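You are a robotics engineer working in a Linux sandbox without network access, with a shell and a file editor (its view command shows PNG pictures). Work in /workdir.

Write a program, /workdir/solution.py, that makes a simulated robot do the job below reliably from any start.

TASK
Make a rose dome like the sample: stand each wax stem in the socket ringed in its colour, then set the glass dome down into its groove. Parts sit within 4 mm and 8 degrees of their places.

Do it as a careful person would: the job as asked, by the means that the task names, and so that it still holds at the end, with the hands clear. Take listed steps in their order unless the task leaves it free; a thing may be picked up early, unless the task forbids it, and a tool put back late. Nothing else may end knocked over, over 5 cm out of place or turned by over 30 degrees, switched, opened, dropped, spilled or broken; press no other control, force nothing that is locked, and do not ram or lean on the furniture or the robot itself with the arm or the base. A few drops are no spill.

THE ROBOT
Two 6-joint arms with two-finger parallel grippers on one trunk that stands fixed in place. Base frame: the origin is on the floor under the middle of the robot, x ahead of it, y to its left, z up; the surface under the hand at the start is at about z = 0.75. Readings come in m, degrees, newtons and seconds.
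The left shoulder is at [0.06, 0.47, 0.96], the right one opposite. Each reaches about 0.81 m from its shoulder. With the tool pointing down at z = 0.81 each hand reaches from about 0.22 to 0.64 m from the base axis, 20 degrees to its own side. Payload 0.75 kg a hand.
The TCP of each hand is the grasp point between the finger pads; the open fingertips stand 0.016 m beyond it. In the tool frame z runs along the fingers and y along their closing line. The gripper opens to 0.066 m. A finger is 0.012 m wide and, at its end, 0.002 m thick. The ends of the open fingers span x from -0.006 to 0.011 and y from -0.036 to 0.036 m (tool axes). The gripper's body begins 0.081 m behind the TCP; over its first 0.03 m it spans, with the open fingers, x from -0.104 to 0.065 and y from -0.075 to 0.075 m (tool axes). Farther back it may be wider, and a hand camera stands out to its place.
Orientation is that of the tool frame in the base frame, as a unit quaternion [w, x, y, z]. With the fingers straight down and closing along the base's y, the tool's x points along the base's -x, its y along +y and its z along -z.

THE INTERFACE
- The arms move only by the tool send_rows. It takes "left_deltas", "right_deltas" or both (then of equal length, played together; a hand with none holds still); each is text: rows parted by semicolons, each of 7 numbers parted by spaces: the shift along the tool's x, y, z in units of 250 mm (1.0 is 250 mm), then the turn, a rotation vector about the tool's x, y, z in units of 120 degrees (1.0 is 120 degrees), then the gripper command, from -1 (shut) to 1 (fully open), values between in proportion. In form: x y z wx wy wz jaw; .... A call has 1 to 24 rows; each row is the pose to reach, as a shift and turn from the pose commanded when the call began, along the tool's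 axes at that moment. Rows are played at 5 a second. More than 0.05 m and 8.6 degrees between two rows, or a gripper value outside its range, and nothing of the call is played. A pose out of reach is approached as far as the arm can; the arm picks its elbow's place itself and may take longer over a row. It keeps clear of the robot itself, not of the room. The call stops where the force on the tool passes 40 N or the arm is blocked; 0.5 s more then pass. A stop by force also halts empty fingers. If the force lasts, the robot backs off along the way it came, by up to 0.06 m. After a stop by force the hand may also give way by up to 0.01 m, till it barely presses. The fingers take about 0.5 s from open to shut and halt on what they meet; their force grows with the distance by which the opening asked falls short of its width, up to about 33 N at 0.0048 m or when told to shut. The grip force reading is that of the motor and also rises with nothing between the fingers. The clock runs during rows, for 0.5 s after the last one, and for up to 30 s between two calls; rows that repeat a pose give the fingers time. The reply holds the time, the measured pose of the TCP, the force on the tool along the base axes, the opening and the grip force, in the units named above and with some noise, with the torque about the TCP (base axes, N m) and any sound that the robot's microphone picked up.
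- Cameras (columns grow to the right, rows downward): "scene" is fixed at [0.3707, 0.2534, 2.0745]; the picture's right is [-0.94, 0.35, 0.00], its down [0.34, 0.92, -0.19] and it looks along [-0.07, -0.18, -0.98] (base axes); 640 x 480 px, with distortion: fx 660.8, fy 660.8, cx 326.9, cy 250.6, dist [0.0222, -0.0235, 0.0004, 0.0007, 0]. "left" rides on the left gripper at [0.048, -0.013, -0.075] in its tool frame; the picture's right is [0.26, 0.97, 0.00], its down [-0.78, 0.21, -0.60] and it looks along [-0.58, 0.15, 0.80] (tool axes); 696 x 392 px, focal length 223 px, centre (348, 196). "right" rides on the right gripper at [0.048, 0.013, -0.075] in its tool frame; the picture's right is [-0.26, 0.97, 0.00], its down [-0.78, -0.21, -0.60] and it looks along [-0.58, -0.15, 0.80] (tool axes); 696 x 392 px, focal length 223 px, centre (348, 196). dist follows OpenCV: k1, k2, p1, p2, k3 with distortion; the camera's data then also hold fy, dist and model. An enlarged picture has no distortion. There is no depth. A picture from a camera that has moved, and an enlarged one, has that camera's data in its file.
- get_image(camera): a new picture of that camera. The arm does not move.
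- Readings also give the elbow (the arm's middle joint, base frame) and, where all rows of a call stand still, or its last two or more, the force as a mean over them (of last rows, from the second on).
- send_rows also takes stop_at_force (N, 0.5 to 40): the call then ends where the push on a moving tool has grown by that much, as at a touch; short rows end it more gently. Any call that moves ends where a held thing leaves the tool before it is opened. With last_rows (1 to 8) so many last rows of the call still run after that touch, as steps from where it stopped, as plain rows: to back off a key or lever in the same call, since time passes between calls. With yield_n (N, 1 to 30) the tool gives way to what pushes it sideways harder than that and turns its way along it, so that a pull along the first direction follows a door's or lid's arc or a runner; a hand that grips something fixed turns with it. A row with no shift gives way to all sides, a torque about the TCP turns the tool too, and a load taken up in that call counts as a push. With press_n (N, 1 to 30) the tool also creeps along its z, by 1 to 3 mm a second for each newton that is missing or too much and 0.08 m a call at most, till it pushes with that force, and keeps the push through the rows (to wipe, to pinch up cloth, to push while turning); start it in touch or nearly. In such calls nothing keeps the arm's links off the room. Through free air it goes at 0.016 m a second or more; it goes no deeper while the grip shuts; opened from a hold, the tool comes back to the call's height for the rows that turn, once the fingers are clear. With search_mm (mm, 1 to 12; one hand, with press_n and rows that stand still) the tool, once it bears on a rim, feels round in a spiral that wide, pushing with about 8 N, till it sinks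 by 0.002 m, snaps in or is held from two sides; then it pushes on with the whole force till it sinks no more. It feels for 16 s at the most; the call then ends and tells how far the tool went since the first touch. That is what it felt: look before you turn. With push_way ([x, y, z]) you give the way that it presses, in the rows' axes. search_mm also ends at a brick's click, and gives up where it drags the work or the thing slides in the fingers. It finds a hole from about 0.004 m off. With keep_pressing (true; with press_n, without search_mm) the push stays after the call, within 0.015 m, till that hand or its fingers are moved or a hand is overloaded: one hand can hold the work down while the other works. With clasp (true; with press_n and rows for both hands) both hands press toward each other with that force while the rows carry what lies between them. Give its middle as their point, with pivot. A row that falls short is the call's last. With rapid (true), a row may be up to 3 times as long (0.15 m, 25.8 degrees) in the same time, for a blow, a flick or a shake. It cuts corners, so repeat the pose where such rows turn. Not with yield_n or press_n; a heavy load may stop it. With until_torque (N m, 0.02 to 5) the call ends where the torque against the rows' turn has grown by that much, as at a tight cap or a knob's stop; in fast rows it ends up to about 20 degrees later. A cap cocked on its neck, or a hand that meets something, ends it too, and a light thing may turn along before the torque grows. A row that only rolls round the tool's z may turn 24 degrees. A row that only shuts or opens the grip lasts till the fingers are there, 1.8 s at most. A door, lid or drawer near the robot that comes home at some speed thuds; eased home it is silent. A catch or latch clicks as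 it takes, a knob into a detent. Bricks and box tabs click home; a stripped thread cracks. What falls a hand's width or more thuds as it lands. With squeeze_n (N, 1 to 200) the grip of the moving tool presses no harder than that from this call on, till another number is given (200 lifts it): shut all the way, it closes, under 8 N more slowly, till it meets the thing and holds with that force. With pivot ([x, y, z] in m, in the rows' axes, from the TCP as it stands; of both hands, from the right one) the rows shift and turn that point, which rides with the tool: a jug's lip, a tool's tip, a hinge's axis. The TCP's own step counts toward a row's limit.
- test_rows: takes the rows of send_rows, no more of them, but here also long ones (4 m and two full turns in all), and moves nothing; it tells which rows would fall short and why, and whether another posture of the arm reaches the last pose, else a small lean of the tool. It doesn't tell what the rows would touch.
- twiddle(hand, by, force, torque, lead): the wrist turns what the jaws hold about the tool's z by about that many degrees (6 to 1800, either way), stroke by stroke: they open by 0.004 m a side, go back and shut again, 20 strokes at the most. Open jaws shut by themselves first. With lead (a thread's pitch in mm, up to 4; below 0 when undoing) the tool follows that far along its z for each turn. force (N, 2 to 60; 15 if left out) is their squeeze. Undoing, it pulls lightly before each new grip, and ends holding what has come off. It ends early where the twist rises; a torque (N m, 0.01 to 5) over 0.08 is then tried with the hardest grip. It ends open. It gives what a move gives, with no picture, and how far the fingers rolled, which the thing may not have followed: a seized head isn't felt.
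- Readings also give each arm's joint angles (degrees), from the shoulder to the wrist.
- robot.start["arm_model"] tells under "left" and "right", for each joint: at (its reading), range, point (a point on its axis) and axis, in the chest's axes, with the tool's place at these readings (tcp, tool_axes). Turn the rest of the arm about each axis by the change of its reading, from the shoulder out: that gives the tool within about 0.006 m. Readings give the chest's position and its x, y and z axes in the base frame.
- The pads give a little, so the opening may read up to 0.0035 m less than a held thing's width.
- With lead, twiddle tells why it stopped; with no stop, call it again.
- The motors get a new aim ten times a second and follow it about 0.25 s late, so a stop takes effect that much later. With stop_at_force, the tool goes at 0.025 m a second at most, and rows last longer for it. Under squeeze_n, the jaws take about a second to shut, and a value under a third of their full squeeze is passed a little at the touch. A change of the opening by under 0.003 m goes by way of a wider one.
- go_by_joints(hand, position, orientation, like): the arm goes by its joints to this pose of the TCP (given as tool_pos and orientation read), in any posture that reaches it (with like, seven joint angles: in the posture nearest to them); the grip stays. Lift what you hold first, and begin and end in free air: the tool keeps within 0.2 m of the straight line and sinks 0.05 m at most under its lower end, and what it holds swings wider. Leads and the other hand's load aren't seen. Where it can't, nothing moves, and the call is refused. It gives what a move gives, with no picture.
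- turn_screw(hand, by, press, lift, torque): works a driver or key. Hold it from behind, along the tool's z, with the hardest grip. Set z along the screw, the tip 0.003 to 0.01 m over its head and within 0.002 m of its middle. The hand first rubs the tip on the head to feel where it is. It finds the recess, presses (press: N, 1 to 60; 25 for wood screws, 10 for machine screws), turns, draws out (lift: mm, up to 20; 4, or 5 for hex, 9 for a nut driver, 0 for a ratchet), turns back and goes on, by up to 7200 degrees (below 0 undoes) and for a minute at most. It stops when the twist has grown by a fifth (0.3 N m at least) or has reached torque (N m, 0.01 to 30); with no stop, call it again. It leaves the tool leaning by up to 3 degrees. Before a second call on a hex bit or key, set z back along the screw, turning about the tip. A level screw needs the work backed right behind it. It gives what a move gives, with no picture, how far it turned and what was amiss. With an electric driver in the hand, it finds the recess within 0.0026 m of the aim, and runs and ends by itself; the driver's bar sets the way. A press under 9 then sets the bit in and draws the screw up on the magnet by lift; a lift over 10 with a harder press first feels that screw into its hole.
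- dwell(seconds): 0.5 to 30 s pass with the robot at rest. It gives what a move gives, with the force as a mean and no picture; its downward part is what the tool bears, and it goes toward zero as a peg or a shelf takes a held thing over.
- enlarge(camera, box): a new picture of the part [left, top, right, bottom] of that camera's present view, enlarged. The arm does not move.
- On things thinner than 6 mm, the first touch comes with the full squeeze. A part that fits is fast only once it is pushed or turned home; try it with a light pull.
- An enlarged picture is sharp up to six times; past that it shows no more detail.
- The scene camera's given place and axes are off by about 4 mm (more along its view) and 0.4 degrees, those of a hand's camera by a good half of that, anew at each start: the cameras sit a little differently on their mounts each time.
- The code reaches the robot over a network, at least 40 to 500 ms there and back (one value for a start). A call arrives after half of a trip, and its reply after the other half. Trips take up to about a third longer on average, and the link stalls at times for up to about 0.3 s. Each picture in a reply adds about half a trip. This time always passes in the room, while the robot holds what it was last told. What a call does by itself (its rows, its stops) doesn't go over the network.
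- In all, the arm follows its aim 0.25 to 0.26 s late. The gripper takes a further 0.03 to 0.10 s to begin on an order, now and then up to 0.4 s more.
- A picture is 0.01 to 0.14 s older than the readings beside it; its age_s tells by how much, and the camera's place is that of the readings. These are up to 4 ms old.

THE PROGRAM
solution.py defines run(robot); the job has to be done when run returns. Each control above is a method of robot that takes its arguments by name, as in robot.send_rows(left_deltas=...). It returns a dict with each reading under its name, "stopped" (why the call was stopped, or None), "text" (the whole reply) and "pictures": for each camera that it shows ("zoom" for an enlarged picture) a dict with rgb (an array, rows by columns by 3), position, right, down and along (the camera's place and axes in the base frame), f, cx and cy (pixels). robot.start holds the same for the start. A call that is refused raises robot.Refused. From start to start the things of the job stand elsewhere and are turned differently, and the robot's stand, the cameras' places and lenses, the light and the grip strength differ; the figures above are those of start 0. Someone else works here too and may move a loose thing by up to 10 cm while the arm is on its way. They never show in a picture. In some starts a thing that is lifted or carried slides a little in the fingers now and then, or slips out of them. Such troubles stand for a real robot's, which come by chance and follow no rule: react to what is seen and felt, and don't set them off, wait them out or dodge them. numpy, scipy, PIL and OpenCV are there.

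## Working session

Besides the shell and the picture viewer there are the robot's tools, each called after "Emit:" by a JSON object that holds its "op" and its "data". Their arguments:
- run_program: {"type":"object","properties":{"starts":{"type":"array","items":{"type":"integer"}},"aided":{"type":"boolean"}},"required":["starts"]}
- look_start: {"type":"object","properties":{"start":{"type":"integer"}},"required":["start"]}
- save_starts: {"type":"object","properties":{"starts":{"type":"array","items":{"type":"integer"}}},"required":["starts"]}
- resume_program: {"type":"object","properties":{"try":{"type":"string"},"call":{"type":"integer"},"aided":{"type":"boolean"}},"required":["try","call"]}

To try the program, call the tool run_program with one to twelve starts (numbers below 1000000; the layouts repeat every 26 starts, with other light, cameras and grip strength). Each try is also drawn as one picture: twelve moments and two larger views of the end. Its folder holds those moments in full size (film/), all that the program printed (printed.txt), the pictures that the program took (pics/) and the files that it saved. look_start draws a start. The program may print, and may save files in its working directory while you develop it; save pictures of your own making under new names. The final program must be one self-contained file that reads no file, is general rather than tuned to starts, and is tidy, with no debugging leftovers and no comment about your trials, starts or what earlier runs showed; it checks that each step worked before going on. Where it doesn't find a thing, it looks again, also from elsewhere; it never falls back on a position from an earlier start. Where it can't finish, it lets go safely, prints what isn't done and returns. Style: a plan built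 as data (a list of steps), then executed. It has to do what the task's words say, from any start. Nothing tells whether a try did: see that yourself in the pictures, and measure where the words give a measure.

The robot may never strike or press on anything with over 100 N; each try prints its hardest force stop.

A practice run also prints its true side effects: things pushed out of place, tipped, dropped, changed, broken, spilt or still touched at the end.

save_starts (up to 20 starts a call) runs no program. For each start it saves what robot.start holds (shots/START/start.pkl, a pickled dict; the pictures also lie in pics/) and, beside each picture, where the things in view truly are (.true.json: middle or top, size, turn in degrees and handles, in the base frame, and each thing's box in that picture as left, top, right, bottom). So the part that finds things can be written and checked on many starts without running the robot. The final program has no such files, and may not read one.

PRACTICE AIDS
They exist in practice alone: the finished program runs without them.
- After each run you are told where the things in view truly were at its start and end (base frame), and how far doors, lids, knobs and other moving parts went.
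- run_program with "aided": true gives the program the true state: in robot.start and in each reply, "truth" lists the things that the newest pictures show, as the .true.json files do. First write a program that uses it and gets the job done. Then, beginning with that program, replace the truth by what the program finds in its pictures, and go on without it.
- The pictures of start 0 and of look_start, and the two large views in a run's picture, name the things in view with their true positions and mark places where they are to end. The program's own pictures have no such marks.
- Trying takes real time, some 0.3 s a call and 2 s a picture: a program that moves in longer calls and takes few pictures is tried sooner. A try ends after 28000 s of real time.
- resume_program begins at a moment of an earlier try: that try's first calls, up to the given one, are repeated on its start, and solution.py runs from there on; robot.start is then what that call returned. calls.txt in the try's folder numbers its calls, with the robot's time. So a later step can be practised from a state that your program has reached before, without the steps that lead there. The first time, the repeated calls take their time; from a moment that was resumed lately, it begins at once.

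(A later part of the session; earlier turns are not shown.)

```bash
cd /workdir; cat src/50_survey.py src/60_rig.py
```

```text
# ---------------------------------------------------------------- finding things in a top view

# The strip of the table that is free for work: its depth from the near edge, and its range of y.
WORK_DEPTH, WORK_SPAN = 0.365, (-0.45, 0.5)


def blobs(view, material, blur, least):
    """The pixels at which a blurred material peaks, strongest first."""
    field = cv2.GaussianBlur(view.field(material) * view.seen, (0, 0), blur)
    peaks = (field >= cv2.dilate(field, np.ones((15, 15), np.uint8))) & (field > least)
    rows, columns = np.nonzero(peaks)
    found = []
    for pixel in np.stack([columns, rows], axis=1)[np.argsort(-field[peaks])][:400]:
        if all(norm(pixel - other) > 2 * blur for other in found):
            found.append(pixel)
    return found


def find_plinth(top, planted):
    """The frame of the plinth whose rings are not under glass, or None."""
    brown = top.field("brown")
    offsets = np.hypot(*np.mgrid[-68:69, -68:69])
    inside, outside = (offsets > 40) & (offsets < 56), (offsets > 61) & (offsets < 68)
    top.fields["disc", 0] = cv2.filter2D(brown, -1, inside / inside.sum() - outside / outside.sum())
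    options = [align_plinth(top.around(pixel, 80),
                            pose(rot_z(turn), top.on_level(pixel, TABLE + PLINTH_HEIGHT)), planted, 0.01)
               for pixel in blobs(top, "disc", 2, 0.35)[:4] for turn in rad(np.arange(0, 360, 6))]
    frame, score = max(options, key=lambda option: option[1], default=(None, 0))
    if score < 0.7:
        return None
    clear = top.hiding([standing_stem(frame, name) for name in planted], 1)
    return fit_outline([clear], RINGS + [PLINTH_BODY], frame, 0.005 * LEVEL, 0.1 * UP, slack=0).frame


def find_table_edge(top, plinth):
    """The x of the table's near edge: the first long step down in brightness before the plinth."""
    column, row = top.project(plinth[:3, 3]).astype(int)
    shade, seen = (image[row:, max(column - 350, 0):column + 350]
                   for image in (top.field("shade"), top.seen))
    share = np.sum((shade[4:] - shade[:-4] > 0.15) * seen[4:], axis=1) / (seen[4:].sum(axis=1) + 1)
    return top.on_level([column, row + 4 + np.argmax(np.append(share, 1) > 0.55)], TABLE)[0]


def find_clutter(top, edge):
    """A line (y values, x values) behind the work strip, beyond which bulky things stand or
    nothing is seen."""
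    front, back = top.project(np.outer([edge, edge + WORK_DEPTH], [1, 0, 0]) + TABLE * UP)[:, 1].astype(int)
    light = cv2.morphologyEx(cv2.blur(top.rgb[..., 2] * top.seen, (5, 5)), cv2.MORPH_CLOSE, np.ones((27, 27)))
    taken = light[back::-1][:150] < 0.86 * np.median(light[back:front][top.seen[back:front] > 0])
    rows = back - np.argmax(np.pad(taken, ((0, 1), (0, 0)), constant_values=True), axis=0)
    x, y, _ = top.on_level(list(enumerate(rows))[::-5], TABLE).T
    return y, np.min(x + 1.5 * abs(y[:, None] - y), axis=1)


def find_domes(top):
    """The domes that stand or lie on the table, and those that stand on a plinth."""
    def dome_at(pixel, knob_height, axis=UP):
        guess = axis_frame(top.on_level(pixel, TABLE + knob_height) - KNOB_HEIGHT * axis, axis)
        upward = abs(guess[2, :3])
        return fit_outline([top], Dome.pieces, guess, 0.004 * (1 - upward), 0.1 * upward * LEVEL,
                           (0.007, 0.004, 0.002), pivot=KNOB_HEIGHT)

    loose, mounted, strays = [], [], []
    for pixel in blobs(top, "gold", 6, 0.4)[:8]:
        raised, plain = (dome_at(pixel, KNOB_HEIGHT + floor) for floor in (PLINTH_HEIGHT - GROOVE_DEPTH, 0))
        base = fit_outline([top], [PLINTH_BODY], shifted(raised.frame, GROOVE_DEPTH * UP),
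                           0.004 * LEVEL, 0, (0.007, 0.004, 0.002))
        if base.support[0, 0] > 0.35:
            mounted += [Dome(raised.frame)] * bool(raised.support.mean() > 0.45)
        elif plain.support.min() > 0.55:
            loose.append(Dome(plain.frame))
        else:
            strays.append(pixel)
    if strays and not loose:
        fit = max((dome_at(pixel, DOME_RADIUS, axis) for pixel in strays for axis in circle(1, 0, 36)),
                  key=lambda fit: fit.strength)
        loose += [Dome(fit.frame)] * bool(fit.support.min() > 0.55)
    return loose, mounted


def find_block(top):
    """The drying block's frame, or None."""
    wood = (top.field("wood") * top.seen > 0.4).astype(np.uint8)
    wood = cv2.morphologyEx(wood, cv2.MORPH_CLOSE, np.ones((9, 9), np.uint8))
    wood = cv2.morphologyEx(wood, cv2.MORPH_OPEN, cv2.getStructuringElement(cv2.MORPH_ELLIPSE, (41, 41)))
    for shape in cv2.findContours(wood, cv2.RETR_EXTERNAL, cv2.CHAIN_APPROX_SIMPLE)[0]:
        rim = top.on_level(shape[:, 0], TABLE + BLOCK_SIZE[2] / 2)
        (x, y), sides, turn = cv2.minAreaRect((1000 * rim[:, :2]).astype(np.float32))
        if np.allclose(np.sort(sides)[::-1] / 1000, BLOCK_SIZE[:2], atol=0.03):
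            guess = pose(rot_z(rad(turn + 90 * (sides[1] > sides[0]))), [x / 1000, y / 1000, TABLE])
            return fit_outline([top], [BLOCK], guess, 0.005 * LEVEL, 0.05 * UP, (0.008, 0.003)).frame
    return None


def find_stems(top, colour, count):
    """Up to `count` stems of a colour that lie, lean or stand on their heads, the clearest first."""
    rises, bearings = np.vstack([grid([lying_slope(colour), rad(30), rad(45)], rad(np.arange(0, 360, 1.5))),
                                 *[rad([-90, 0])] * (colour != "green")]).T
    axes = direction(bearings, rises)
    heights = TABLE + np.maximum(-STEM_LENGTH[colour] * axes[:, 2], STALK_RADIUS) + head_middle(colour) * axes[:, 2]
    options = []
    for pixel in blobs(top, colour, 5, 0.45 if colour == "green" else 0.25)[:8]:
        for nudge in itertools.product((-3, 0, 3), repeat=2):
            heads = top.on_level(pixel + nudge, heights)
            scores = stem_scores(top, colour, heads, axes, 0.001) * np.where(rises > rad(20), 0.8, 1)
            best = np.argmax(scores)
            options.append((scores[best], pixel, heads[best], axes[best]))
    found = []
    for score, pixel, head, axis in sorted(options, key=lambda option: -option[0]):
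        taken = [top.project(np.linspace(*stem.ends, 20)) for stem in found]
        if score > 0.35 and all(norm(line - pixel, axis=1).min() > 9 for line in taken):
            found.append(Stem(axis_frame(head - head_middle(colour) * axis, axis), colour))
    return found[:count]


# ---------------------------------------------------------------- the bench

CORD_HEIGHT, ODDMENT_HEIGHT, CLUTTER_HEIGHT = 0.012, 0.05, 0.115
DECK_FRONT, DECK_TOP = 0.185, 0.84


def beyond(*excess):
    """Signed distance to a box or cylinder, from how far points are past each of its bounds."""
    excess = np.stack(excess)
    return norm(np.maximum(excess, 0), axis=0) + np.minimum(excess.max(axis=0), 0)


def distance_to_balls(points, spheres):
    """Distance to a cluster of spheres; only a lower bound for points far from it."""
    distance = np.full(points.shape[:-1], np.inf)
    for group in np.array_split(spheres, len(spheres) // 40 + 1):
        middle = group[:, :3].mean(axis=0)
        gaps = norm(points - middle, axis=-1) - np.max(norm(group[:, :3] - middle, axis=1) + group[:, 3])
        near = gaps < 0.1
        gaps[near] = np.min(cdist(points[near], group[:, :3]) - group[:, 3], axis=1)
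        distance = np.minimum(distance, gaps)
    return distance


def gap_between(spheres, others):
    """The clearance between each set of spheres and some other spheres."""
    return np.min(distance_to_balls(spheres[..., :3], others) - spheres[..., 3], axis=-1)


class Bench:
    """Where everything on the table stands. Behind the work strip, low things are taken to lie everywhere."""

    def __init__(self):
        self.plinth = self.edge = self.clutter = self.dome = self.block = None
        self.samples = []
        self.loose = []
        self.planted = set()

    def socket(self, name):
        return apply(self.plinth, SOCKETS[name][1][None])[0]

    def standing(self, without=()):
        return [standing_stem(self.plinth, name) for name in self.planted if name not in without]

    def masked(self, view, part, without=()):
        """A view of a part in which the edges that could be taken for its own are hidden."""
        view = view.hiding(self.standing(without), 2)
        pieces = [PLINTH_BODY] if isinstance(part, Dome) else [ring for ring in RINGS if ring.material == "green"]
        view.hide([apply(self.plinth, piece.corners) for piece in pieces])
        return view

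    def is_on_plinth(self, dome):
        return not dome.is_lying and norm((dome.frame - self.plinth)[:2, 3]) < PLINTH_RADIUS

    def free_socket(self, colour, *preferred):
        return next(name for name in (*preferred, *SOCKETS) if SOCKETS[name][0] == colour and name not in self.planted)

    def remove(self, part):
        self.loose = [stem for stem in self.loose if stem is not part]
        self.dome = None if part is self.dome else self.dome

    def missing(self, colour):
        """How many stems of a colour are neither planted nor known to lie somewhere."""
        return (sum(ring == colour for ring, _ in SOCKETS.values())
                - sum(stem.colour == colour for stem in self.loose + self.standing()))

    def above_table(self, points):
        return beyond(points[..., 2] - TABLE, self.edge - 0.004 - points[..., 0])

    def distance(self, points, without=()):
        """From points to the nearest thing on the table, leaving out the parts and names given."""
        def cylinder(middle, radius, top):
            offset = points - middle
            return beyond(np.hypot(offset[..., 0], offset[..., 1]) - radius, offset[..., 2] - top)

        ahead, height = self.edge + WORK_DEPTH - points[..., 0], points[..., 2] - TABLE
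        gaps = [beyond(ahead - 0.01, height - CORD_HEIGHT), beyond(ahead + 0.03, height - ODDMENT_HEIGHT),
                beyond(np.interp(points[..., 1], *self.clutter) - points[..., 0], height - CLUTTER_HEIGHT),
                beyond(points[..., 0] - DECK_FRONT, points[..., 2] - DECK_TOP)]
        if "plinth" not in without:
            gaps += [cylinder(self.plinth[:3, 3], PLINTH_RADIUS, -0.009), cylinder(self.plinth[:3, 3], 0.04, 0)]
        gaps += [cylinder(dome.foot, 0.08, 0.025) for dome in self.samples]
        if self.block is not None:
            local = abs(apply(inverse(self.block), points))
            gaps.append(beyond(*np.moveaxis(local - BLOCK_SIZE * [0.5, 0.5, 1], -1, 0)))
        gaps += [distance_to_balls(points, part.balls)
                 for part in [self.dome, *self.samples, *self.loose, *self.standing(without)]
                 if part and part not in without]
        return np.min(gaps, axis=0)

    def room(self, spheres, without=(), table=True):
        """The clearance of each set of spheres."""
        gaps = self.distance(spheres[..., :3], without)
        if table:
            gaps = np.minimum(gaps, self.above_table(spheres[..., :3]))
        return np.min(gaps - spheres[..., 3], axis=-1)

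    def read_fixtures(self, top):
        """Takes the domes, the plinth, the table's edge and the block from a top view."""
        loose, mounted = find_domes(top)
        ours = [dome for dome in mounted if self.plinth is not None and self.is_on_plinth(dome)]
        self.samples = [dome for dome in mounted if dome not in ours] or self.samples
        plinth = find_plinth(top.hiding(self.samples), self.planted)
        self.dome = self.dome or next(iter(loose + ours * (plinth is None)), None)
        if plinth is not None:
            stayed = self.plinth is not None and norm((plinth - self.plinth)[:3, 3]) < 0.006
            self.plinth = pose((self.plinth if stayed else plinth)[:3, :3], plinth[:3, 3])
        if self.edge is None and self.plinth is not None:
            self.edge = find_table_edge(top, self.plinth)
            self.clutter = find_clutter(top, self.edge)
        if self.edge is not None:
            depth = top.on_level(grid([0], range(len(top.seen))), TABLE)[:, 0] - self.edge
            top.seen[(depth < -0.05) | (depth > WORK_DEPTH + 0.03)] = 0
        block = find_block(top)
        self.block = self.block if block is None else block

    def read_stems(self, top):
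        """Adds the stems that a top view shows and that are still missing."""
        top = top.hiding(self.samples)
        top.hide(self.dome.solids[1:] if self.dome else [], 4)
        top.hide([apply(self.plinth, ring.corners) for ring in RINGS], 1)
        for colour in "red", "yellow", "pink", "green":
            if self.missing(colour):
                self.loose += find_stems(top.hiding(self.loose + self.standing(), 2), colour,
                                         self.missing(colour))


# ---------------------------------------------------------------- moving and looking

PARKED = rad([-35, -25, 100, 0, 105, 0])


def awkwardness(q):
    """A cost for postures near a joint's end, a straight wrist or a straight elbow."""
    ends = np.minimum(q - JOINT_LOW, JOINT_HIGH - q)
    cost = (np.sum(ramp(ends, rad(12), 0) ** 2, axis=-1) + 3 * ramp(abs(q[..., 4]), rad(28), rad(8)) ** 2
            + 2 * ramp(q[..., 2], rad(45), rad(15)) ** 2)
    return np.where(np.all(ends > rad(3), axis=-1), cost, np.inf)


class Rig:
    """The two arms, the cameras and what is known of the bench."""

    def __init__(self, robot):
        self.robot = robot
        self.arms = [Arm(robot, "left"), Arm(robot, "right")]
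        self.eyes = Eyes(robot, {arm.name: arm for arm in self.arms})
        self.bench = Bench()
        self.random = np.random.default_rng(0)
        self.setbacks = 0

    def scatter(self, count):
        """Random costs that make a repeated step choose differently."""
        return 0.25 * self.setbacks * self.random.random(count)

    def imagined(self, planted=(), without=()):
        """The rig as it would be with more sockets filled or some loose parts gone."""
        rig = copy(self)
        rig.bench = copy(self.bench)
        rig.bench.planted = {*self.bench.planted, *planted}
        for part in without:
            rig.bench.remove(part)
        return rig

    def other(self, arm):
        return self.arms[arm is self.arms[0]]

    def nearer_arm(self, point):
        return min(self.arms, key=lambda arm: norm(arm.shoulder - point))

    def apart(self, arm, spheres):
        """The clearance between each set of spheres and the other arm."""
        other = self.other(arm)
        return gap_between(spheres, np.vstack(other.body(np.array([other.tip, *other.claimed]))))

    def room(self, arm, tips):
        """An arm's clearance at each tip pose. Room beside the glass, which tips easily, counts for less."""
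        spheres, dome = arm.body(tips), self.bench.dome
        room = np.minimum(self.bench.room(spheres), self.apart(arm, spheres) - 0.015)
        if dome:
            offset, radius = spheres[..., :3] - dome.foot, spheres[..., 3]
            berth = beyond(0.3 * (norm(offset[..., :2], axis=-1) - DOME_RADIUS - radius),
                           offset[..., 2] - dome.length - radius)
            room = np.minimum(room, 0.021 + np.maximum(berth.min(axis=1), 0))
        return room

    def detours(self, start, goal):
        """Ever wider ways from one posture to another, as lists of stops."""
        def raised(q, angle):
            return q - rad([0, angle, 0, 0, 0, 0])

        yield []
        for angle in 4, 8, 12, 17, 23, 30, 42:
            first, second = raised(start, angle), raised(goal, angle)
            yield from ([second], [first], [first, second])
        for _ in range(15):
            middle = raised((start + goal) / 2, 30) + rad(20) * self.random.normal(size=6)
            yield [raised(start, 15), np.clip(middle, JOINT_LOW + 0.5, JOINT_HIGH - 0.3), raised(goal, 15)]

    def find_way(self, arm, goal, margin):
        """The stops of a way to a posture that keeps a margin from everything but near its ends, or None.
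        A load is carried low, and over the table."""
        best, least = None, np.inf
        for detour in self.detours(arm.q, goal):
            stops = [arm.q, *detour, goal]
            tips = np.array([arm.tip_at(q) for a, b in zip(stops, stops[1:])
                             for q in np.linspace(a, b, int(np.max(abs(b - a) * [3, 3, 3, 1, 1, 1]) / rad(5)) + 2)])
            room = self.room(arm, tips)
            due = np.min([room[end] + 0.25 * norm((tips - tips[end])[:, :3, 3], axis=1) for end in (0, -1)], axis=0)
            lack = np.max(np.minimum(due, margin) - room)
            overhang = ramp(tips[:, 0, 3].min() - self.bench.edge, 0.01, -0.03)
            cost = lack + bool(arm.held) * (0.08 * tips[:, 2, 3].max() + 0.02 * overhang)
            if cost < least and lack < 0.7 * margin and room.min() > min(0.003, room[0] - 0.002):
                best, least = stops, cost
            if best and lack < 0.004:
                break
        return best

    def travel(self, arm, goals, margin=0.05):
        """Brings an arm to the first of some postures to which there is a way."""
        way = next(filter(None, (self.find_way(arm, goal, wanted) for wanted in (margin, margin / 2)
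                                 for goal in np.atleast_2d(goals))), None)
        if way is None:
            raise Setback(f"there is no free way for the {arm.name} arm")
        for stop in way[1:]:
            arm.swing_to(stop)

    def park(self, arm):
        if np.max(abs(arm.q - PARKED)) > rad(5):
            self.travel(arm, PARKED)
        if not arm.held and arm.jaw < FULL_OPENING - 0.001:
            arm.set_jaw(FULL_OPENING)

    def viewpoints(self, arm, target, distances, count=5000):
        """Random postures in which the hand's camera looks past the fingers at a target: joint
        angles, tip poses and the directions from the target to the camera."""
        sides = direction(self.random.uniform(0, 2 * np.pi, count),
                          np.arcsin(self.random.uniform(0.2, 1, count)))
        gaze = swing(unit([0.028, 0, 0] - arm.eye[:3, 3]), UP)
        axes = axes_from(-sides, self.random.normal(size=(count, 3))) @ gaze
        tips = pose(axes, target + sides * self.random.uniform(*distances, (count, 1)) - axes @ arm.eye[:3, 3])
        q = arm.postures(tips)
        rows, ways = np.nonzero((awkwardness(q) < 1.2) & (q[..., 2] > rad(40)))
        return q[rows, ways], tips[rows], sides[rows]

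    def watch(self, arm, points, cost, distances=(0.17, 0.3), without=()):
        """Takes a hand's camera to a free view of some points, from the side that costs least."""
        target = points.mean(axis=0)
        q, tips, sides = self.viewpoints(arm, target, distances)
        cameras, local = (tips @ arm.eye)[:, :3, 3], apply(inverse(tips @ arm.eye), points)
        outside = np.max(abs(local[..., :2]) - local[..., 2:] * HAND_LENS[1:3] / HAND_LENS[0], axis=(1, 2))
        costs = (cost(sides) + 0.3 * awkwardness(q) + 0.08 * norm(q - arm.q, axis=1) + self.scatter(len(q))
                 + 2 * norm(cameras - target, axis=1) + 3 * ramp(outside, -0.02, 0.02))
        checked = np.full(len(q), np.inf)
        for rows in np.array_split(np.argsort(costs), len(q) // 150 + 1):
            if not len(rows) or np.sum(checked < costs[rows[0]]) >= 8:
                break
            sight = balls(np.linspace(points[:, None], cameras[rows], 50, axis=2)[:, :, 1:-8], 0)
            in_tip = balls(apply(inverse(tips[rows]), sight[..., :3]), 0)
            free = np.min([self.bench.room(sight, without, table=False), self.apart(arm, sight),
                           gap_between(in_tip, hand_balls(arm.opening))], axis=0)
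            hidden, room = ramp(free, 0.004, -0.002), self.room(arm, tips[rows])
            checked[rows] = np.where(room > 0.02, costs[rows] + hidden.max(axis=0) + 3 * hidden.mean(axis=0)
                                     + 2 * ramp(room, 0.05, 0), np.inf)
        best = np.argsort(checked)[[0, 1, 3, 7, 15, 30]]
        self.travel(arm, q[best[np.isfinite(checked[best])]])

    def sight_plinth(self, arm, reach, tilt=0.0):
        """The plinth's frame as it shows to a hand's camera."""
        bench = self.bench
        view = self.eyes.look(arm.name, apply(bench.plinth, PLINTH_BODY.corners), 0.005 + reach)
        view = view.hiding([hand.carried for hand in self.arms if isinstance(hand.held, Stem)])
        frame, support = fit_plinth(view, bench.plinth, bench.planted, reach, tilt)
        if support < (0.55 if tilt else 0.33):
            raise Setback("the plinth is not where it was seen")
        return frame

    def view_by_plinth(self, arm, points, margin):
        """A hand camera's view of some points, its place set right by the plinth that it also sees."""
        frame = self.sight_plinth(arm, 0.012)
        error = (frame - self.bench.plinth)[:3, 3]
        if norm(error) > 0.01:
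            raise Setback("the plinth has been moved")
        self.bench.plinth = shifted(frame, -error)
        view = self.eyes.look(arm.name, points, margin + norm(error))
        view.camera = shifted(view.camera, -error)
        return view


def clear_the_view(rig):
    """Raises both arms and swings them out to the sides."""
    for arm in rig.arms:
        arm.swing_to(np.concatenate([arm.q[:1], PARKED[1:5], arm.q[5:]]))
    for arm in rig.arms:
        arm.swing_to(PARKED)


def top_views(rig):
    """Views of the whole bench: the scene camera's, then those of the hands from high over it."""
    yield top_view(rig.eyes.tiles("scene"))
    for arm in rig.arms:
        for bearing in 15, 55:
            rig.travel(arm, PARKED + rad([bearing + 35, 15, -15, 0, 10, 0]))
            tiles = rig.eyes.tiles(arm.name)
            rig.park(arm)
            yield top_view(tiles)


def survey(rig):
    """Finds the plinth, the dome and the stems that are not yet planted."""
    bench = rig.bench
    for arm in rig.arms:
        rig.park(arm)
    bench.dome, bench.loose = None, []
    for top in top_views(rig):
        bench.read_fixtures(top)
        if bench.plinth is not None:
            bench.read_stems(top)
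            if bench.dome and not any(map(bench.missing, STEM_LENGTH)):
                return
    if bench.plinth is None:
        raise Setback("the plinth is not to be seen")


def calibrate(rig, arm, count=10):
    """Shows a hand's camera the plinth from many postures and fits the arm's errors to that."""
    plinth = rig.bench.plinth
    arm.errors = np.zeros(len(ERROR_SIZE))
    q, tips, sides = rig.viewpoints(arm, plinth[:3, 3], (0.17, 0.33), 1200)
    q, tips = q[sides[:, 2] > 0.6], tips[sides[:, 2] > 0.6]
    room = np.concatenate([rig.room(arm, part) for part in np.array_split(tips, 6)])
    sightings, visited = [], []
    while len(sightings) < count and len(visited) < len(sightings) + 5:
        margin = 0.075 if len(sightings) < 2 else 0.055 if len(sightings) < 4 else 0.045
        novelty = np.min([norm((q - other) / q.std(axis=0), axis=1) for other in visited] or [0], axis=0)
        visited.append(q[np.argmax(novelty - 0.4 * norm(q - arm.q, axis=1) - 1000 * np.maximum(margin - room, 0))])
        with suppress(Setback):
            rig.travel(arm, visited[-1], margin)
            frame = rig.sight_plinth(arm, 0.05 if len(sightings) < 3 else 0.02, tilt=0.08)
            sightings.append((arm.q, inverse(arm.tip @ arm.eye) @ frame))
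            misses = arm.calibrate(sightings, plinth)
    if len(sightings) < count or np.sort(misses)[-3] > 0.0016:
        raise Setback(f"the {arm.name} camera's views of the plinth do not agree")
    survey(rig)
    if norm((rig.bench.plinth - plinth)[:3, 3]) > 0.002:
        raise Setback("the plinth has been moved")
```

```bash
cd /workdir; cat src/70_grips.py
```

```text
# ---------------------------------------------------------------- choosing grips

APPROACH, STAGING, HOVER = 0.04, 0.06, 0.01
PLANTING_LEANS = rad([48, 54, 60, 66, 72])
CARRYING_LEANS = rad([40, 55, 70, 85, 100, 115, 130, -55, -70, -85, -100, -115, -130])
HEAD_LEANS = rad([55, 70, 90, 110, 125, 135, 142, -38, -43, -48, -55, -70, -90, -110, -125])
RELOCATION_COST, HEAD_GRIP_COST, HOPELESS = 2.0, 1.8, 10.0
STALK_WIDTHS, HEAD_WIDTHS, KNOB_WIDTHS = (0.0012, 0.0049), (0.003, 0.034), (0.017, 0.028)

# Ways to straddle a stalk: the fingers' opening, their skew in degrees, and a price.
OPENINGS = [(0.016, 0, 0.0), (0.011, 0, 0.3), (0.017, -20, 0.9), (0.017, 20, 0.9), (0.024, -38, 1.6), (0.024, 38, 1.6)]


@dataclass
class Reach:
    """A tip pose, what it costs, and the posture from which the hand moves in to it."""
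    cost: float
    tip: np.ndarray
    posture: np.ndarray


@dataclass
class Grip(Reach):
    """A way to take a part; `direct` if the part can go to its place without a new grip. The
    fingers come with an `opening` and go the last `advance` as they close; a `squeeze` in newtons
    brings them to between two `widths`."""
    arm: Arm
    part: Part
    opening: float
    widths: tuple
    squeeze: float = FULL_SQUEEZE
    advance: float = 0.0
    direct: bool = True

    @property
    def held(self):
        return in_hand(self.tip, self.part)


def in_hand(tip, part):
    """A part in the frame of a tip, squared and centred between the fingers as their grip leaves it."""
    frame = inverse(tip) @ part.frame
    place, axis = -frame[:3, 3] @ frame[:3, 2], unit(frame[:3, 2] * [1, 0, 1])
    side = np.cross([0, 1, 0], axis)
    return replace(part, frame=pose(axes_from(axis, -side if side[2] > 0 else side),
                                    (frame[:3, 3] + place * frame[:3, 2]) * [1, 0, 1] - place * axis))


def backed_off(tips, distance):
    return shifted(tips, -distance * tips[..., :3, 2])


def on_approach(tips, distance):
    """Tip poses on the way down to a grip, which lies between the fingers' line and the vertical."""
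    closing = tips[..., :3, 1]
    return shifted(tips, distance * unit(unit(UP - closing * closing[..., 2:]) - tips[..., :3, 2]))


def release_opening(stem):
    """A sprig drops with its leaves between the fingers; a rose only needs its stalk freed."""
    return 0.013 if stem.is_rose else 0.034


def cheapest(options):
    return min((option for option in options if option and option.cost < HOPELESS),
               key=lambda option: option.cost, default=None)


def reach_costs(rig, arm, stations, without, wanted=0.008):
    """For (stack of tip poses, opening) stations passed one after another: what each pass costs
    in awkwardness and lack of room, and the posture in which it begins. The first station is
    reached by a swing, and needs more room."""
    q = np.stack([arm.postures(tips) for tips, _ in stations])
    flips = np.any(abs(np.diff(q[..., 3:], axis=0)) > rad(50), axis=(0, 3))
    costs = awkwardness(q).max(axis=0) + HOPELESS * flips
    ways, costs = costs.argmin(axis=1), costs.min(axis=1)
    room = np.where(costs < HOPELESS, np.inf, -np.inf)
    for index, (tips, opening) in reversed(list(enumerate(stations))):
        for rows in np.array_split(np.nonzero(room > -0.004)[0], len(costs) // 300 + 1):
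            body = arm.body(tips[rows], opening)
            floor = np.min(rig.bench.above_table(body) - body[..., 3], axis=1)
            gap = rig.bench.room(body, without, table=False) - (0.007 if index == 0 else 0)
            room[rows] = np.where(floor < -0.0005, -np.inf, np.minimum(room[rows], gap))
    costs += np.where(room > -0.004, ramp(room, wanted, 0) ** 2 + 4 * ramp(room, 0.001, -0.004), np.inf)
    return costs, q[0, np.arange(len(ways)), ways]


def stalk_grips(frames, leans, places, rolls):
    """Tip poses that touch stalks at `places` from the foot. The hand comes from the stalks' x
    side, turned by `rolls`; its fingers make the angles `leans` with the way to the foot, which
    is on the camera's side where the angle is positive."""
    fingers = -direction(np.asarray(rolls), np.pi / 2 - np.abs(leans))
    return frames @ pose(axes_from(fingers, np.multiply.outer(-np.sign(leans), UP)), np.multiply.outer(places, UP))


def deepest_bite(bench, tips, opening, most):
    """How far the open fingers can go on from each tip pose before they meet the table."""
    ends = apply(tips, np.vstack([solid[:4] for solid in finger_solids(opening)]))
    return np.minimum(bench.above_table(ends).min(axis=1) / np.maximum(-tips[:, 2, 2], 0.1), most)


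def taking_costs(rig, arm, tips, opening, stem):
    return reach_costs(rig, arm, [(station, opening) for station in (
        on_approach(tips, APPROACH), shifted(tips, APPROACH * UP), tips)], [stem])


def stalk_options(rig, arm, stem, leans, low_places=()):
    """The cheapest grip on a stem for each lean and place on its stalk. Where the fingers cannot
    stand square to the stalk they stand askew, and swivel the stem as they close."""
    places = np.linspace(0.016, bare_length(stem.colour) - 0.004, 7) if stem.is_rose else [0.014, 0.016, 0.018]
    rolls = [0, -10, 10, -20, 20, -32, 32, -45, 45] if stem.is_lying else np.arange(0, 360, 15)
    lean, place, roll = grid(leans, [*low_places, *places], rad(rolls)).T
    square, cant = stalk_grips(axis_frame(stem.foot, stem.axis), lean, place, roll), roll * stem.is_lying
    best = {}
    for opening, skew, price in OPENINGS:
        if any(grip.cost < price - 0.3 for grip in best.values()):
            break
        tips = pose(rot_z(rad(skew)) @ square[:, :3, :3], square[:, :3, 3])
        entry, bite = (deepest_bite(rig.bench, tips, width, 0.005) for width in (opening, 0.006))
        entries, tips = (backed_off(tips, -depth[:, None]) for depth in (entry, bite))
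        crowding = gap_between(carry(backed_off(square, -bite[:, None]), hand_balls(2 * STALK_RADIUS)),
                               stem.balls[stem.balls[:, 3] > 0.003])
        if skew:
            crowding = np.minimum(crowding, gap_between(carry(entries, hand_balls(opening)), stem.balls) - 0.001)
        costs, q = taking_costs(rig, arm, entries, opening, stem)
        costs += (price + 2 * cant ** 2 + 4 * abs(cant * rad(skew)) + 2 * ramp(bite, 0.0045, 0.001) ** 2
                  + ramp(crowding, 0.002, -0.002) ** 2 + ramp(place, 0.014, 0.004) + rig.scatter(len(costs)))
        for k in np.nonzero((costs < HOPELESS) & (bite > 0.001) & (crowding > -0.002))[0]:
            grip = Grip(costs[k], tips[k], q[k], arm, stem, opening, STALK_WIDTHS, advance=bite[k] - entry[k])
            best[lean[k], place[k]] = cheapest([best.get((lean[k], place[k])), grip])
    return list(best.values())


def head_options(rig, arm, stem):
    """Light grips on a stem's head, for where its stalk is out of reach."""
    opening = 0.046 if stem.is_rose else 0.038
    lean, skew = grid(HEAD_LEANS, rad(np.arange(-60, 61, 12))).T
    tips = stalk_grips(pose(axes_from(heading(np.arctan2(*stem.axis[1::-1]) + skew), UP), stem.head),
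                       lean, 0 * lean, 0 * lean)
    bite = deepest_bite(rig.bench, tips, opening, 0.009) - 0.001
    tips = backed_off(tips, -bite[:, None])
    costs, q = taking_costs(rig, arm, tips, opening, stem)
    costs += (HEAD_GRIP_COST + 1.5 * skew ** 2 + 0.3 * np.cos(lean) ** 2 + HOPELESS * ramp(bite, 0.004, 0) ** 2
              + HOPELESS * ramp(gap_between(carry(tips, hand_balls(opening)), stem.balls), 0.004, 0) ** 2)
    return [Grip(costs[k], tips[k], q[k], arm, stem, opening, HEAD_WIDTHS, LIGHT_SQUEEZE)
            for k in np.nonzero(costs < HOPELESS)[0]]


def carrying_options(rig, arm, stem):
    options = stalk_options(rig, arm, stem, CARRYING_LEANS, (0.006, 0.01))
    return options + head_options(rig, arm, stem) if stem.is_lying else options


def sinking_depth(held):
    """How deep a held stem can be put into its socket before the fingers come near the plinth."""
    ends = apply(inverse(held.frame), finger_section(0, 0))
    return min(SOCKET_DEPTH - 0.002, ends[:, 2].min() - 0.0015)


def planting(rig, arm, held, name, without=()):
    """The best way to bring a held stem to a socket."""
    bench, depth, opening = rig.bench, sinking_depth(held), release_opening(held)
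    frames = pose(axes_from(UP, heading(rad(np.arange(0, 360, 8.0)))), bench.socket(name) - depth * UP)
    tips = frames @ inverse(held.frame)
    entry = [backed_off(shifted(tips, (depth + HOVER) * UP), share * STAGING) for share in (1, 0.5, 0.25, 0)]
    costs, q = reach_costs(rig, arm, [(station, 2 * STALK_RADIUS) for station in entry]
                           + [(backed_off(tips, 0.02), opening), (tips, opening)], [*without, "plinth"], 0.005)
    passing = np.min([bench.room(carry(station, held.balls), without) for station in entry], axis=0)
    foot_off_view = angle_between(held.foot - arm.eye[:3, 3], arm.eye[:3, 2])
    costs += (4 * ramp(passing, 0.003, -0.006) + ramp(depth, 0.016, 0.006) ** 2 + HOPELESS * (depth < 0.006)
              + 2 * ramp(foot_off_view, rad(28), rad(46)) ** 2 + rig.scatter(len(costs)))
    k = np.argmin(costs)
    return Reach(costs[k], tips[k], q[k])


def handy_holds(colour):
    """Stems in the hand as they are usually held."""
    top = bare_length(colour) - 0.008
    holds = [(66, top)] + ([] if colour == "green" else [(54, 0.026), (54, top - 0.008)])
    return [Stem(inverse(backed_off(stalk_grips(pose(), rad(lean), place, 0.0), -0.003)), colour)
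            for lean, place in holds]


def planting_cost(rig, arm, name, without=()):
    """What it costs an arm to serve a socket with a stem held as it likes."""
    return min(HOPELESS, *(planting(rig, arm, held, name, without).cost for held in handy_holds(SOCKETS[name][0])))


def planting_order(rig):
    """The two far sprigs first, then the rest in the order that leaves the hands most room and
    does not take leaves past low rose heads."""
    bench = rig.bench

    @cache
    def trouble(name, earlier):
        costs = [planting_cost(rig.imagined({*first, *earlier}), arm, name, bench.loose) for arm in rig.arms]
        brushing = sum(ramp(STEM_LENGTH[SOCKETS[rose][0]], 0.095, 0.07) for rose in earlier)
        return 2 * min(costs) + 0.3 * min(max(costs), 3) + 8 * brushing * (name in sprigs)

    sprigs = [name for name in SOCKETS if SOCKETS[name][0] == "green"]
    first = sorted(sprigs, key=lambda name: -bench.socket(name)[0])[:2]
    return [*first, *min(itertools.permutations(name for name in SOCKETS if name not in first),
                         key=lambda rest: sum(trouble(name, frozenset(rest[:k])) for k, name in enumerate(rest)))]


def resting_places(rig, stem, name):
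    """Frames of free places to lay a stem, and what it would cost to plant it from each."""
    bench = rig.bench
    x, y, bearing = grid(bench.edge + np.arange(0.08, WORK_DEPTH - 0.05, 0.025),
                         np.arange(*WORK_SPAN, 0.035), rad(np.arange(0, 360, 24))).T
    axes = direction(bearing, np.full(len(x), lying_slope(stem.colour)))
    feet = np.stack([x, y, np.full(len(x), TABLE + 0.002)], axis=1) - axes * LEVEL * stem.length / 2
    lines = np.linspace(feet, feet + stem.length * axes, 5, axis=1)
    room = np.minimum(bench.room(balls(lines, 0), [stem], table=False), lines[..., 0].min(axis=1) - bench.edge - 0.02)
    frames, room = pose(axes_from(axes, UP), feet)[room > 0.025], room[room > 0.025]
    tips = stalk_grips(frames, rad(60), 0.024, 0.0)
    costs = np.min([reach_costs(rig.imagined(SOCKETS), arm, [(tips, 0.022)], [stem], 0.02)[0]
                    + min(planting_cost(rig, arm, name, [stem]), 4) for arm in rig.arms], axis=0)
    costs += (0.5 * ramp(room, 0.06, 0.02) + norm(frames[:, :3, 3] - stem.foot, axis=1)
              + 0.4 * ramp(norm((frames - bench.plinth)[:, :3, 3], axis=1), 0.22, 0.18))
    good, fair, _ = np.split(np.argsort(costs), [max(np.sum(costs < costs.min() + more), 1) for more in (2.5, 5)])
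    chosen = np.concatenate([good[::len(good) // 400 + 1], fair[::len(fair) // 150 + 1]])
    return frames[chosen], costs[chosen]


def laying(rig, grip, held, places):
    """The best way to lay a held stem in one of some resting places."""
    tips, opening = places[0] @ inverse(held.frame), max(grip.opening, 0.018)
    lowest = apply(tips, np.vstack(finger_solids(opening)))[..., 2].min()
    tips = shifted(tips, max(TABLE + 0.001 - lowest, 0) * UP)
    costs, q = reach_costs(rig, grip.arm, [(station, opening) for station in (
        shifted(tips, APPROACH * UP), backed_off(tips, APPROACH), tips)], [grip.part], 0.015)
    k = np.argmin(costs + places[1])
    return Reach(0.5 * costs[k] + places[1][k], tips[k], q[k])


def best_grip(options, leaving, most=40):
    """The grip that costs least for taking and leaving together, or None."""
    best = None
    for grip in sorted(options, key=lambda grip: grip.cost)[:most]:
        if best is None or grip.cost < best.cost:
            best = cheapest([best, replace(grip, cost=grip.cost + leaving(grip).cost)])
    return best


def planting_grip(rig, stem, name):
    """The best grip for standing a stem in a socket straight from where it lies, or None."""
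    return cheapest(best_grip(stalk_options(rig, arm, stem, PLANTING_LEANS),
                              lambda grip: planting(rig, grip.arm, grip.held, name, [stem])) for arm in rig.arms)


def carrying_grip(rig, stem, name):
    """The best grip for laying a stem down where it is easy to take for a socket, or None."""
    places = resting_places(rig, stem, name)
    grip = cheapest(best_grip(carrying_options(rig, arm, stem), lambda grip: laying(rig, grip, grip.held, places), 12)
                    for arm in rig.arms)
    return grip and replace(grip, cost=min(grip.cost + RELOCATION_COST, HOPELESS - 1), direct=False)


def stem_grip(rig, stems, name):
    """The best grip on any of some stems while a socket is being served, direct or not, or None."""
    grip = cheapest(planting_grip(rig, stem, name) for stem in stems if stem.colour == SOCKETS[name][0])
    if grip and grip.cost < RELOCATION_COST + 1:
        return grip
    return cheapest([grip, *(carrying_grip(rig, stem, rig.bench.free_socket(stem.colour, name)) for stem in stems)])


def taking_cost(rig, stem):
    return min((grip.cost for arm in rig.arms for grip in carrying_options(rig, arm, stem)), default=HOPELESS)


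def handling_cost(rig, stem, name):
    """How hard a stem is to take, or to leave somewhere once it is taken."""
    grip = stem_grip(rig, [stem], name)
    if grip is None:
        return HOPELESS
    return grip.cost if grip.cost < 1.5 else max(taking_cost(rig, stem), grip.cost - 1.5)


def gets_hemmed_in(rig, stem):
    """Whether a loose stem will be much harder to take once the others stand."""
    bench = rig.bench
    now = rig.imagined(without=[*bench.loose, bench.dome])
    later = now.imagined(SOCKETS.keys() - {bench.free_socket(stem.colour)})
    return norm(stem.middle - bench.plinth[:3, 3]) < 0.22 and taking_cost(later, stem) > taking_cost(now, stem) + 0.7


def hindrance(rig, parts, cost):
    """Of some loose parts, the one that is most to blame for a high cost, or None."""
    def left_with(kept):
        return cost(rig.imagined(without=[part for part in parts if part not in kept]))

    present, patience = cost(rig) if parts else 0, 1 / (1 + 0.25 * rig.setbacks)
    if present < 3.5 * patience or present < left_with([]) + 2 * patience:
        return None
    return min(parts, key=lambda part: (left_with(set(parts) - {part}) - 0.1 * left_with([part])
                                        + isinstance(part, Dome)))


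def next_part(rig, name):
    """The part to be moved next for a socket: one that keeps the hands from it, a stem that would get
    hemmed in, or the handiest stem of its colour; or else whatever keeps the hands from that stem."""
    def serving_cost(state):
        costs = [planting_cost(state, arm, name) for arm in rig.arms]
        return min(costs) + 0.05 * max(costs)

    bench = rig.bench
    parts = [part for part in (*bench.loose, bench.dome) if part]
    own = [stem for stem in bench.loose if stem.colour == SOCKETS[name][0]]
    if not own:
        raise Setback(f"no stem for the {name} is to be seen")
    urgent = (stem for stem in sorted(bench.loose, key=own.count) if rig.setbacks < 2 and gets_hemmed_in(rig, stem))
    part = hindrance(rig, parts, serving_cost) or next(urgent, None)
    if part is None:
        grip = stem_grip(rig, own, name) if len(own) > 1 else None
        part = grip.part if grip else own[rig.setbacks % len(own)]
    if isinstance(part, Dome):
        return part
    near = [other for other in parts if other is not part and gap_between(part.balls, other.balls) < 0.15]
    return hindrance(rig, near, lambda state: handling_cost(state, part, name)) or part


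DOME_LIFT = PLINTH_HEIGHT - SOCKET_DEPTH + max(STEM_LENGTH.values()) + 0.02


def aloft(place):
    """Where the rim of a dome is carried over a place: high enough to clear the tallest stem."""
    return place * LEVEL + (TABLE + DOME_LIFT) * UP


def dome_way(bench, start, end):
    """The stops of a carried dome between two places, bent around whatever stands that tall."""
    aside = np.cross(UP, unit(end - start))
    ways = np.array([aloft(np.array([start, (start + end) / 2 + bend * aside, end]))
                     for bend in (0, 0.05, -0.05, 0.1, -0.1, 0.15, -0.15)])
    rims = np.linspace(ways[:, :-1], ways[:, 1:], 12, axis=2).reshape(len(ways), -1, 1, 3) + circle(DOME_RADIUS, 0, 12)
    room = bench.room(balls(rims, 0), [bench.dome, *SOCKETS]).min(axis=1)
    return ways[np.argmax(np.minimum(room, 0.018))]


def dome_grip(rig, place):
    """The best grip on the dome's knob for setting it down at a place, and the tip poses that carry it
    until it hangs over there. A lying dome is held lightly and across its axis, so that it swings upright."""
    dome = rig.bench.dome
    bearings = rad(np.arange(0, 360, 180 if dome.is_lying else 15)) + dome.is_lying * np.arctan2(*dome.axis[1::-1])
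    tilt, bearing, turn = grid(rad([-5, -15, -25, -35, -45, -55, -65, 5, 15, 30, 45, 60]), bearings,
                               rad([0, -20, 20, -45, 45])).T

    def tips(foot, share):
        frames = pose(axes_from(UP, heading(bearing + share * turn)), foot)
        return backed_off(stalk_grips(frames, tilt, np.full(len(tilt), KNOB_HEIGHT), 0 * tilt), -0.011)

    take = tips(dome.hanging.foot, 0)
    rims = [place + 0.012 * UP] if dome.is_lying else dome_way(rig.bench, dome.foot, place)
    stops = list(map(tips, rims, (0, 0.5, 1)))
    stations = [(station, FULL_OPENING) for station in (on_approach(take, STAGING), take, *stops, tips(place, 1))]
    on_glass = gap_between(carry(take, hand_balls(0.023)), dome.balls[:-1]) < -0.002
    squeeze, options = LIGHT_SQUEEZE if dome.is_lying else FULL_SQUEEZE, []
    for arm in rig.arms:
        costs, q = reach_costs(rig, arm, stations, [dome], 0.03)
        costs += (0.5 * (abs(tilt) - 0.4) ** 2 + 0.5 * (tilt > 0) + 0.3 * abs(turn) + HOPELESS * on_glass
                  + rig.scatter(len(costs)))
        k = np.argmin(costs)
        options.append((Grip(costs[k], take[k], q[k], arm, dome, FULL_OPENING, KNOB_WIDTHS, squeeze),
                        [stop[k] for stop in stops]))
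    return min(options, key=lambda option: option[0].cost)


def can_cover_from(rig, place):
    """Whether a dome that stands at a place could be carried to the plinth."""
    later = rig.imagined(without=rig.bench.loose)
    later.bench.dome = Dome(pose(position=place))
    return dome_grip(later, seated_dome(rig.bench.plinth).foot)[0].cost < HOPELESS


def needed_room(rig):
    """The spheres that the arms would fill to take the loose stems and to plant them, if the dome
    were not there, each set with a weight."""
    bench, free = rig.bench, rig.imagined(without=[rig.bench.dome])
    for stem in bench.loose:
        grip = cheapest(grip for arm in rig.arms for grip in carrying_options(free, arm, stem))
        if grip:
            yield grip.arm.body(grip.tip[None], grip.opening)[0], np.clip(4 * taking_cost(rig, stem), 0.5, 3)
        for arm in rig.arms:
            reach = planting(free, arm, handy_holds(stem.colour)[0], bench.free_socket(stem.colour), bench.loose)
            if reach.cost < 3:
                yield arm.body(reach.tip[None], 2 * STALK_RADIUS)[0], 0.6 / len(bench.loose)


def spare_place(rig):
    """Another place for the dome, which leaves the hands their ways to the stems and to the plinth."""
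    bench = rig.bench
    places = grid(bench.edge + np.arange(0.07, WORK_DEPTH - 0.06, 0.02), np.arange(*WORK_SPAN, 0.02), [TABLE])
    domes = carry(pose(position=places), Dome(pose()).balls)
    room = bench.room(domes, [bench.dome], table=False)
    moves = norm((places - bench.dome.middle) * LEVEL, axis=1)
    stretch = norm(places - rig.nearer_arm(bench.dome.middle).shoulder, axis=1)
    costs = (2 * ramp(room, 0.06, 0) ** 2 + HOPELESS * (room < 0.01) + moves + 3 * ramp(moves, 0.05, 0.02)
             + 4 * ramp(stretch, 0.62, 0.8) + ramp(norm(places - bench.plinth[:3, 3] + [0.05, 0, 0], axis=1), 0.2, 0.15)
             + sum(weight * ramp(gap_between(domes, spheres), 0.025, 0) for spheres, weight in needed_room(rig)))
    for place in places[np.argsort(costs + rig.scatter(len(places)))[np.arange(8) ** 2]]:
        if dome_grip(rig, place)[0].cost < HOPELESS and can_cover_from(rig, place):
            return place
    raise Setback("there is no other place for the dome")
```

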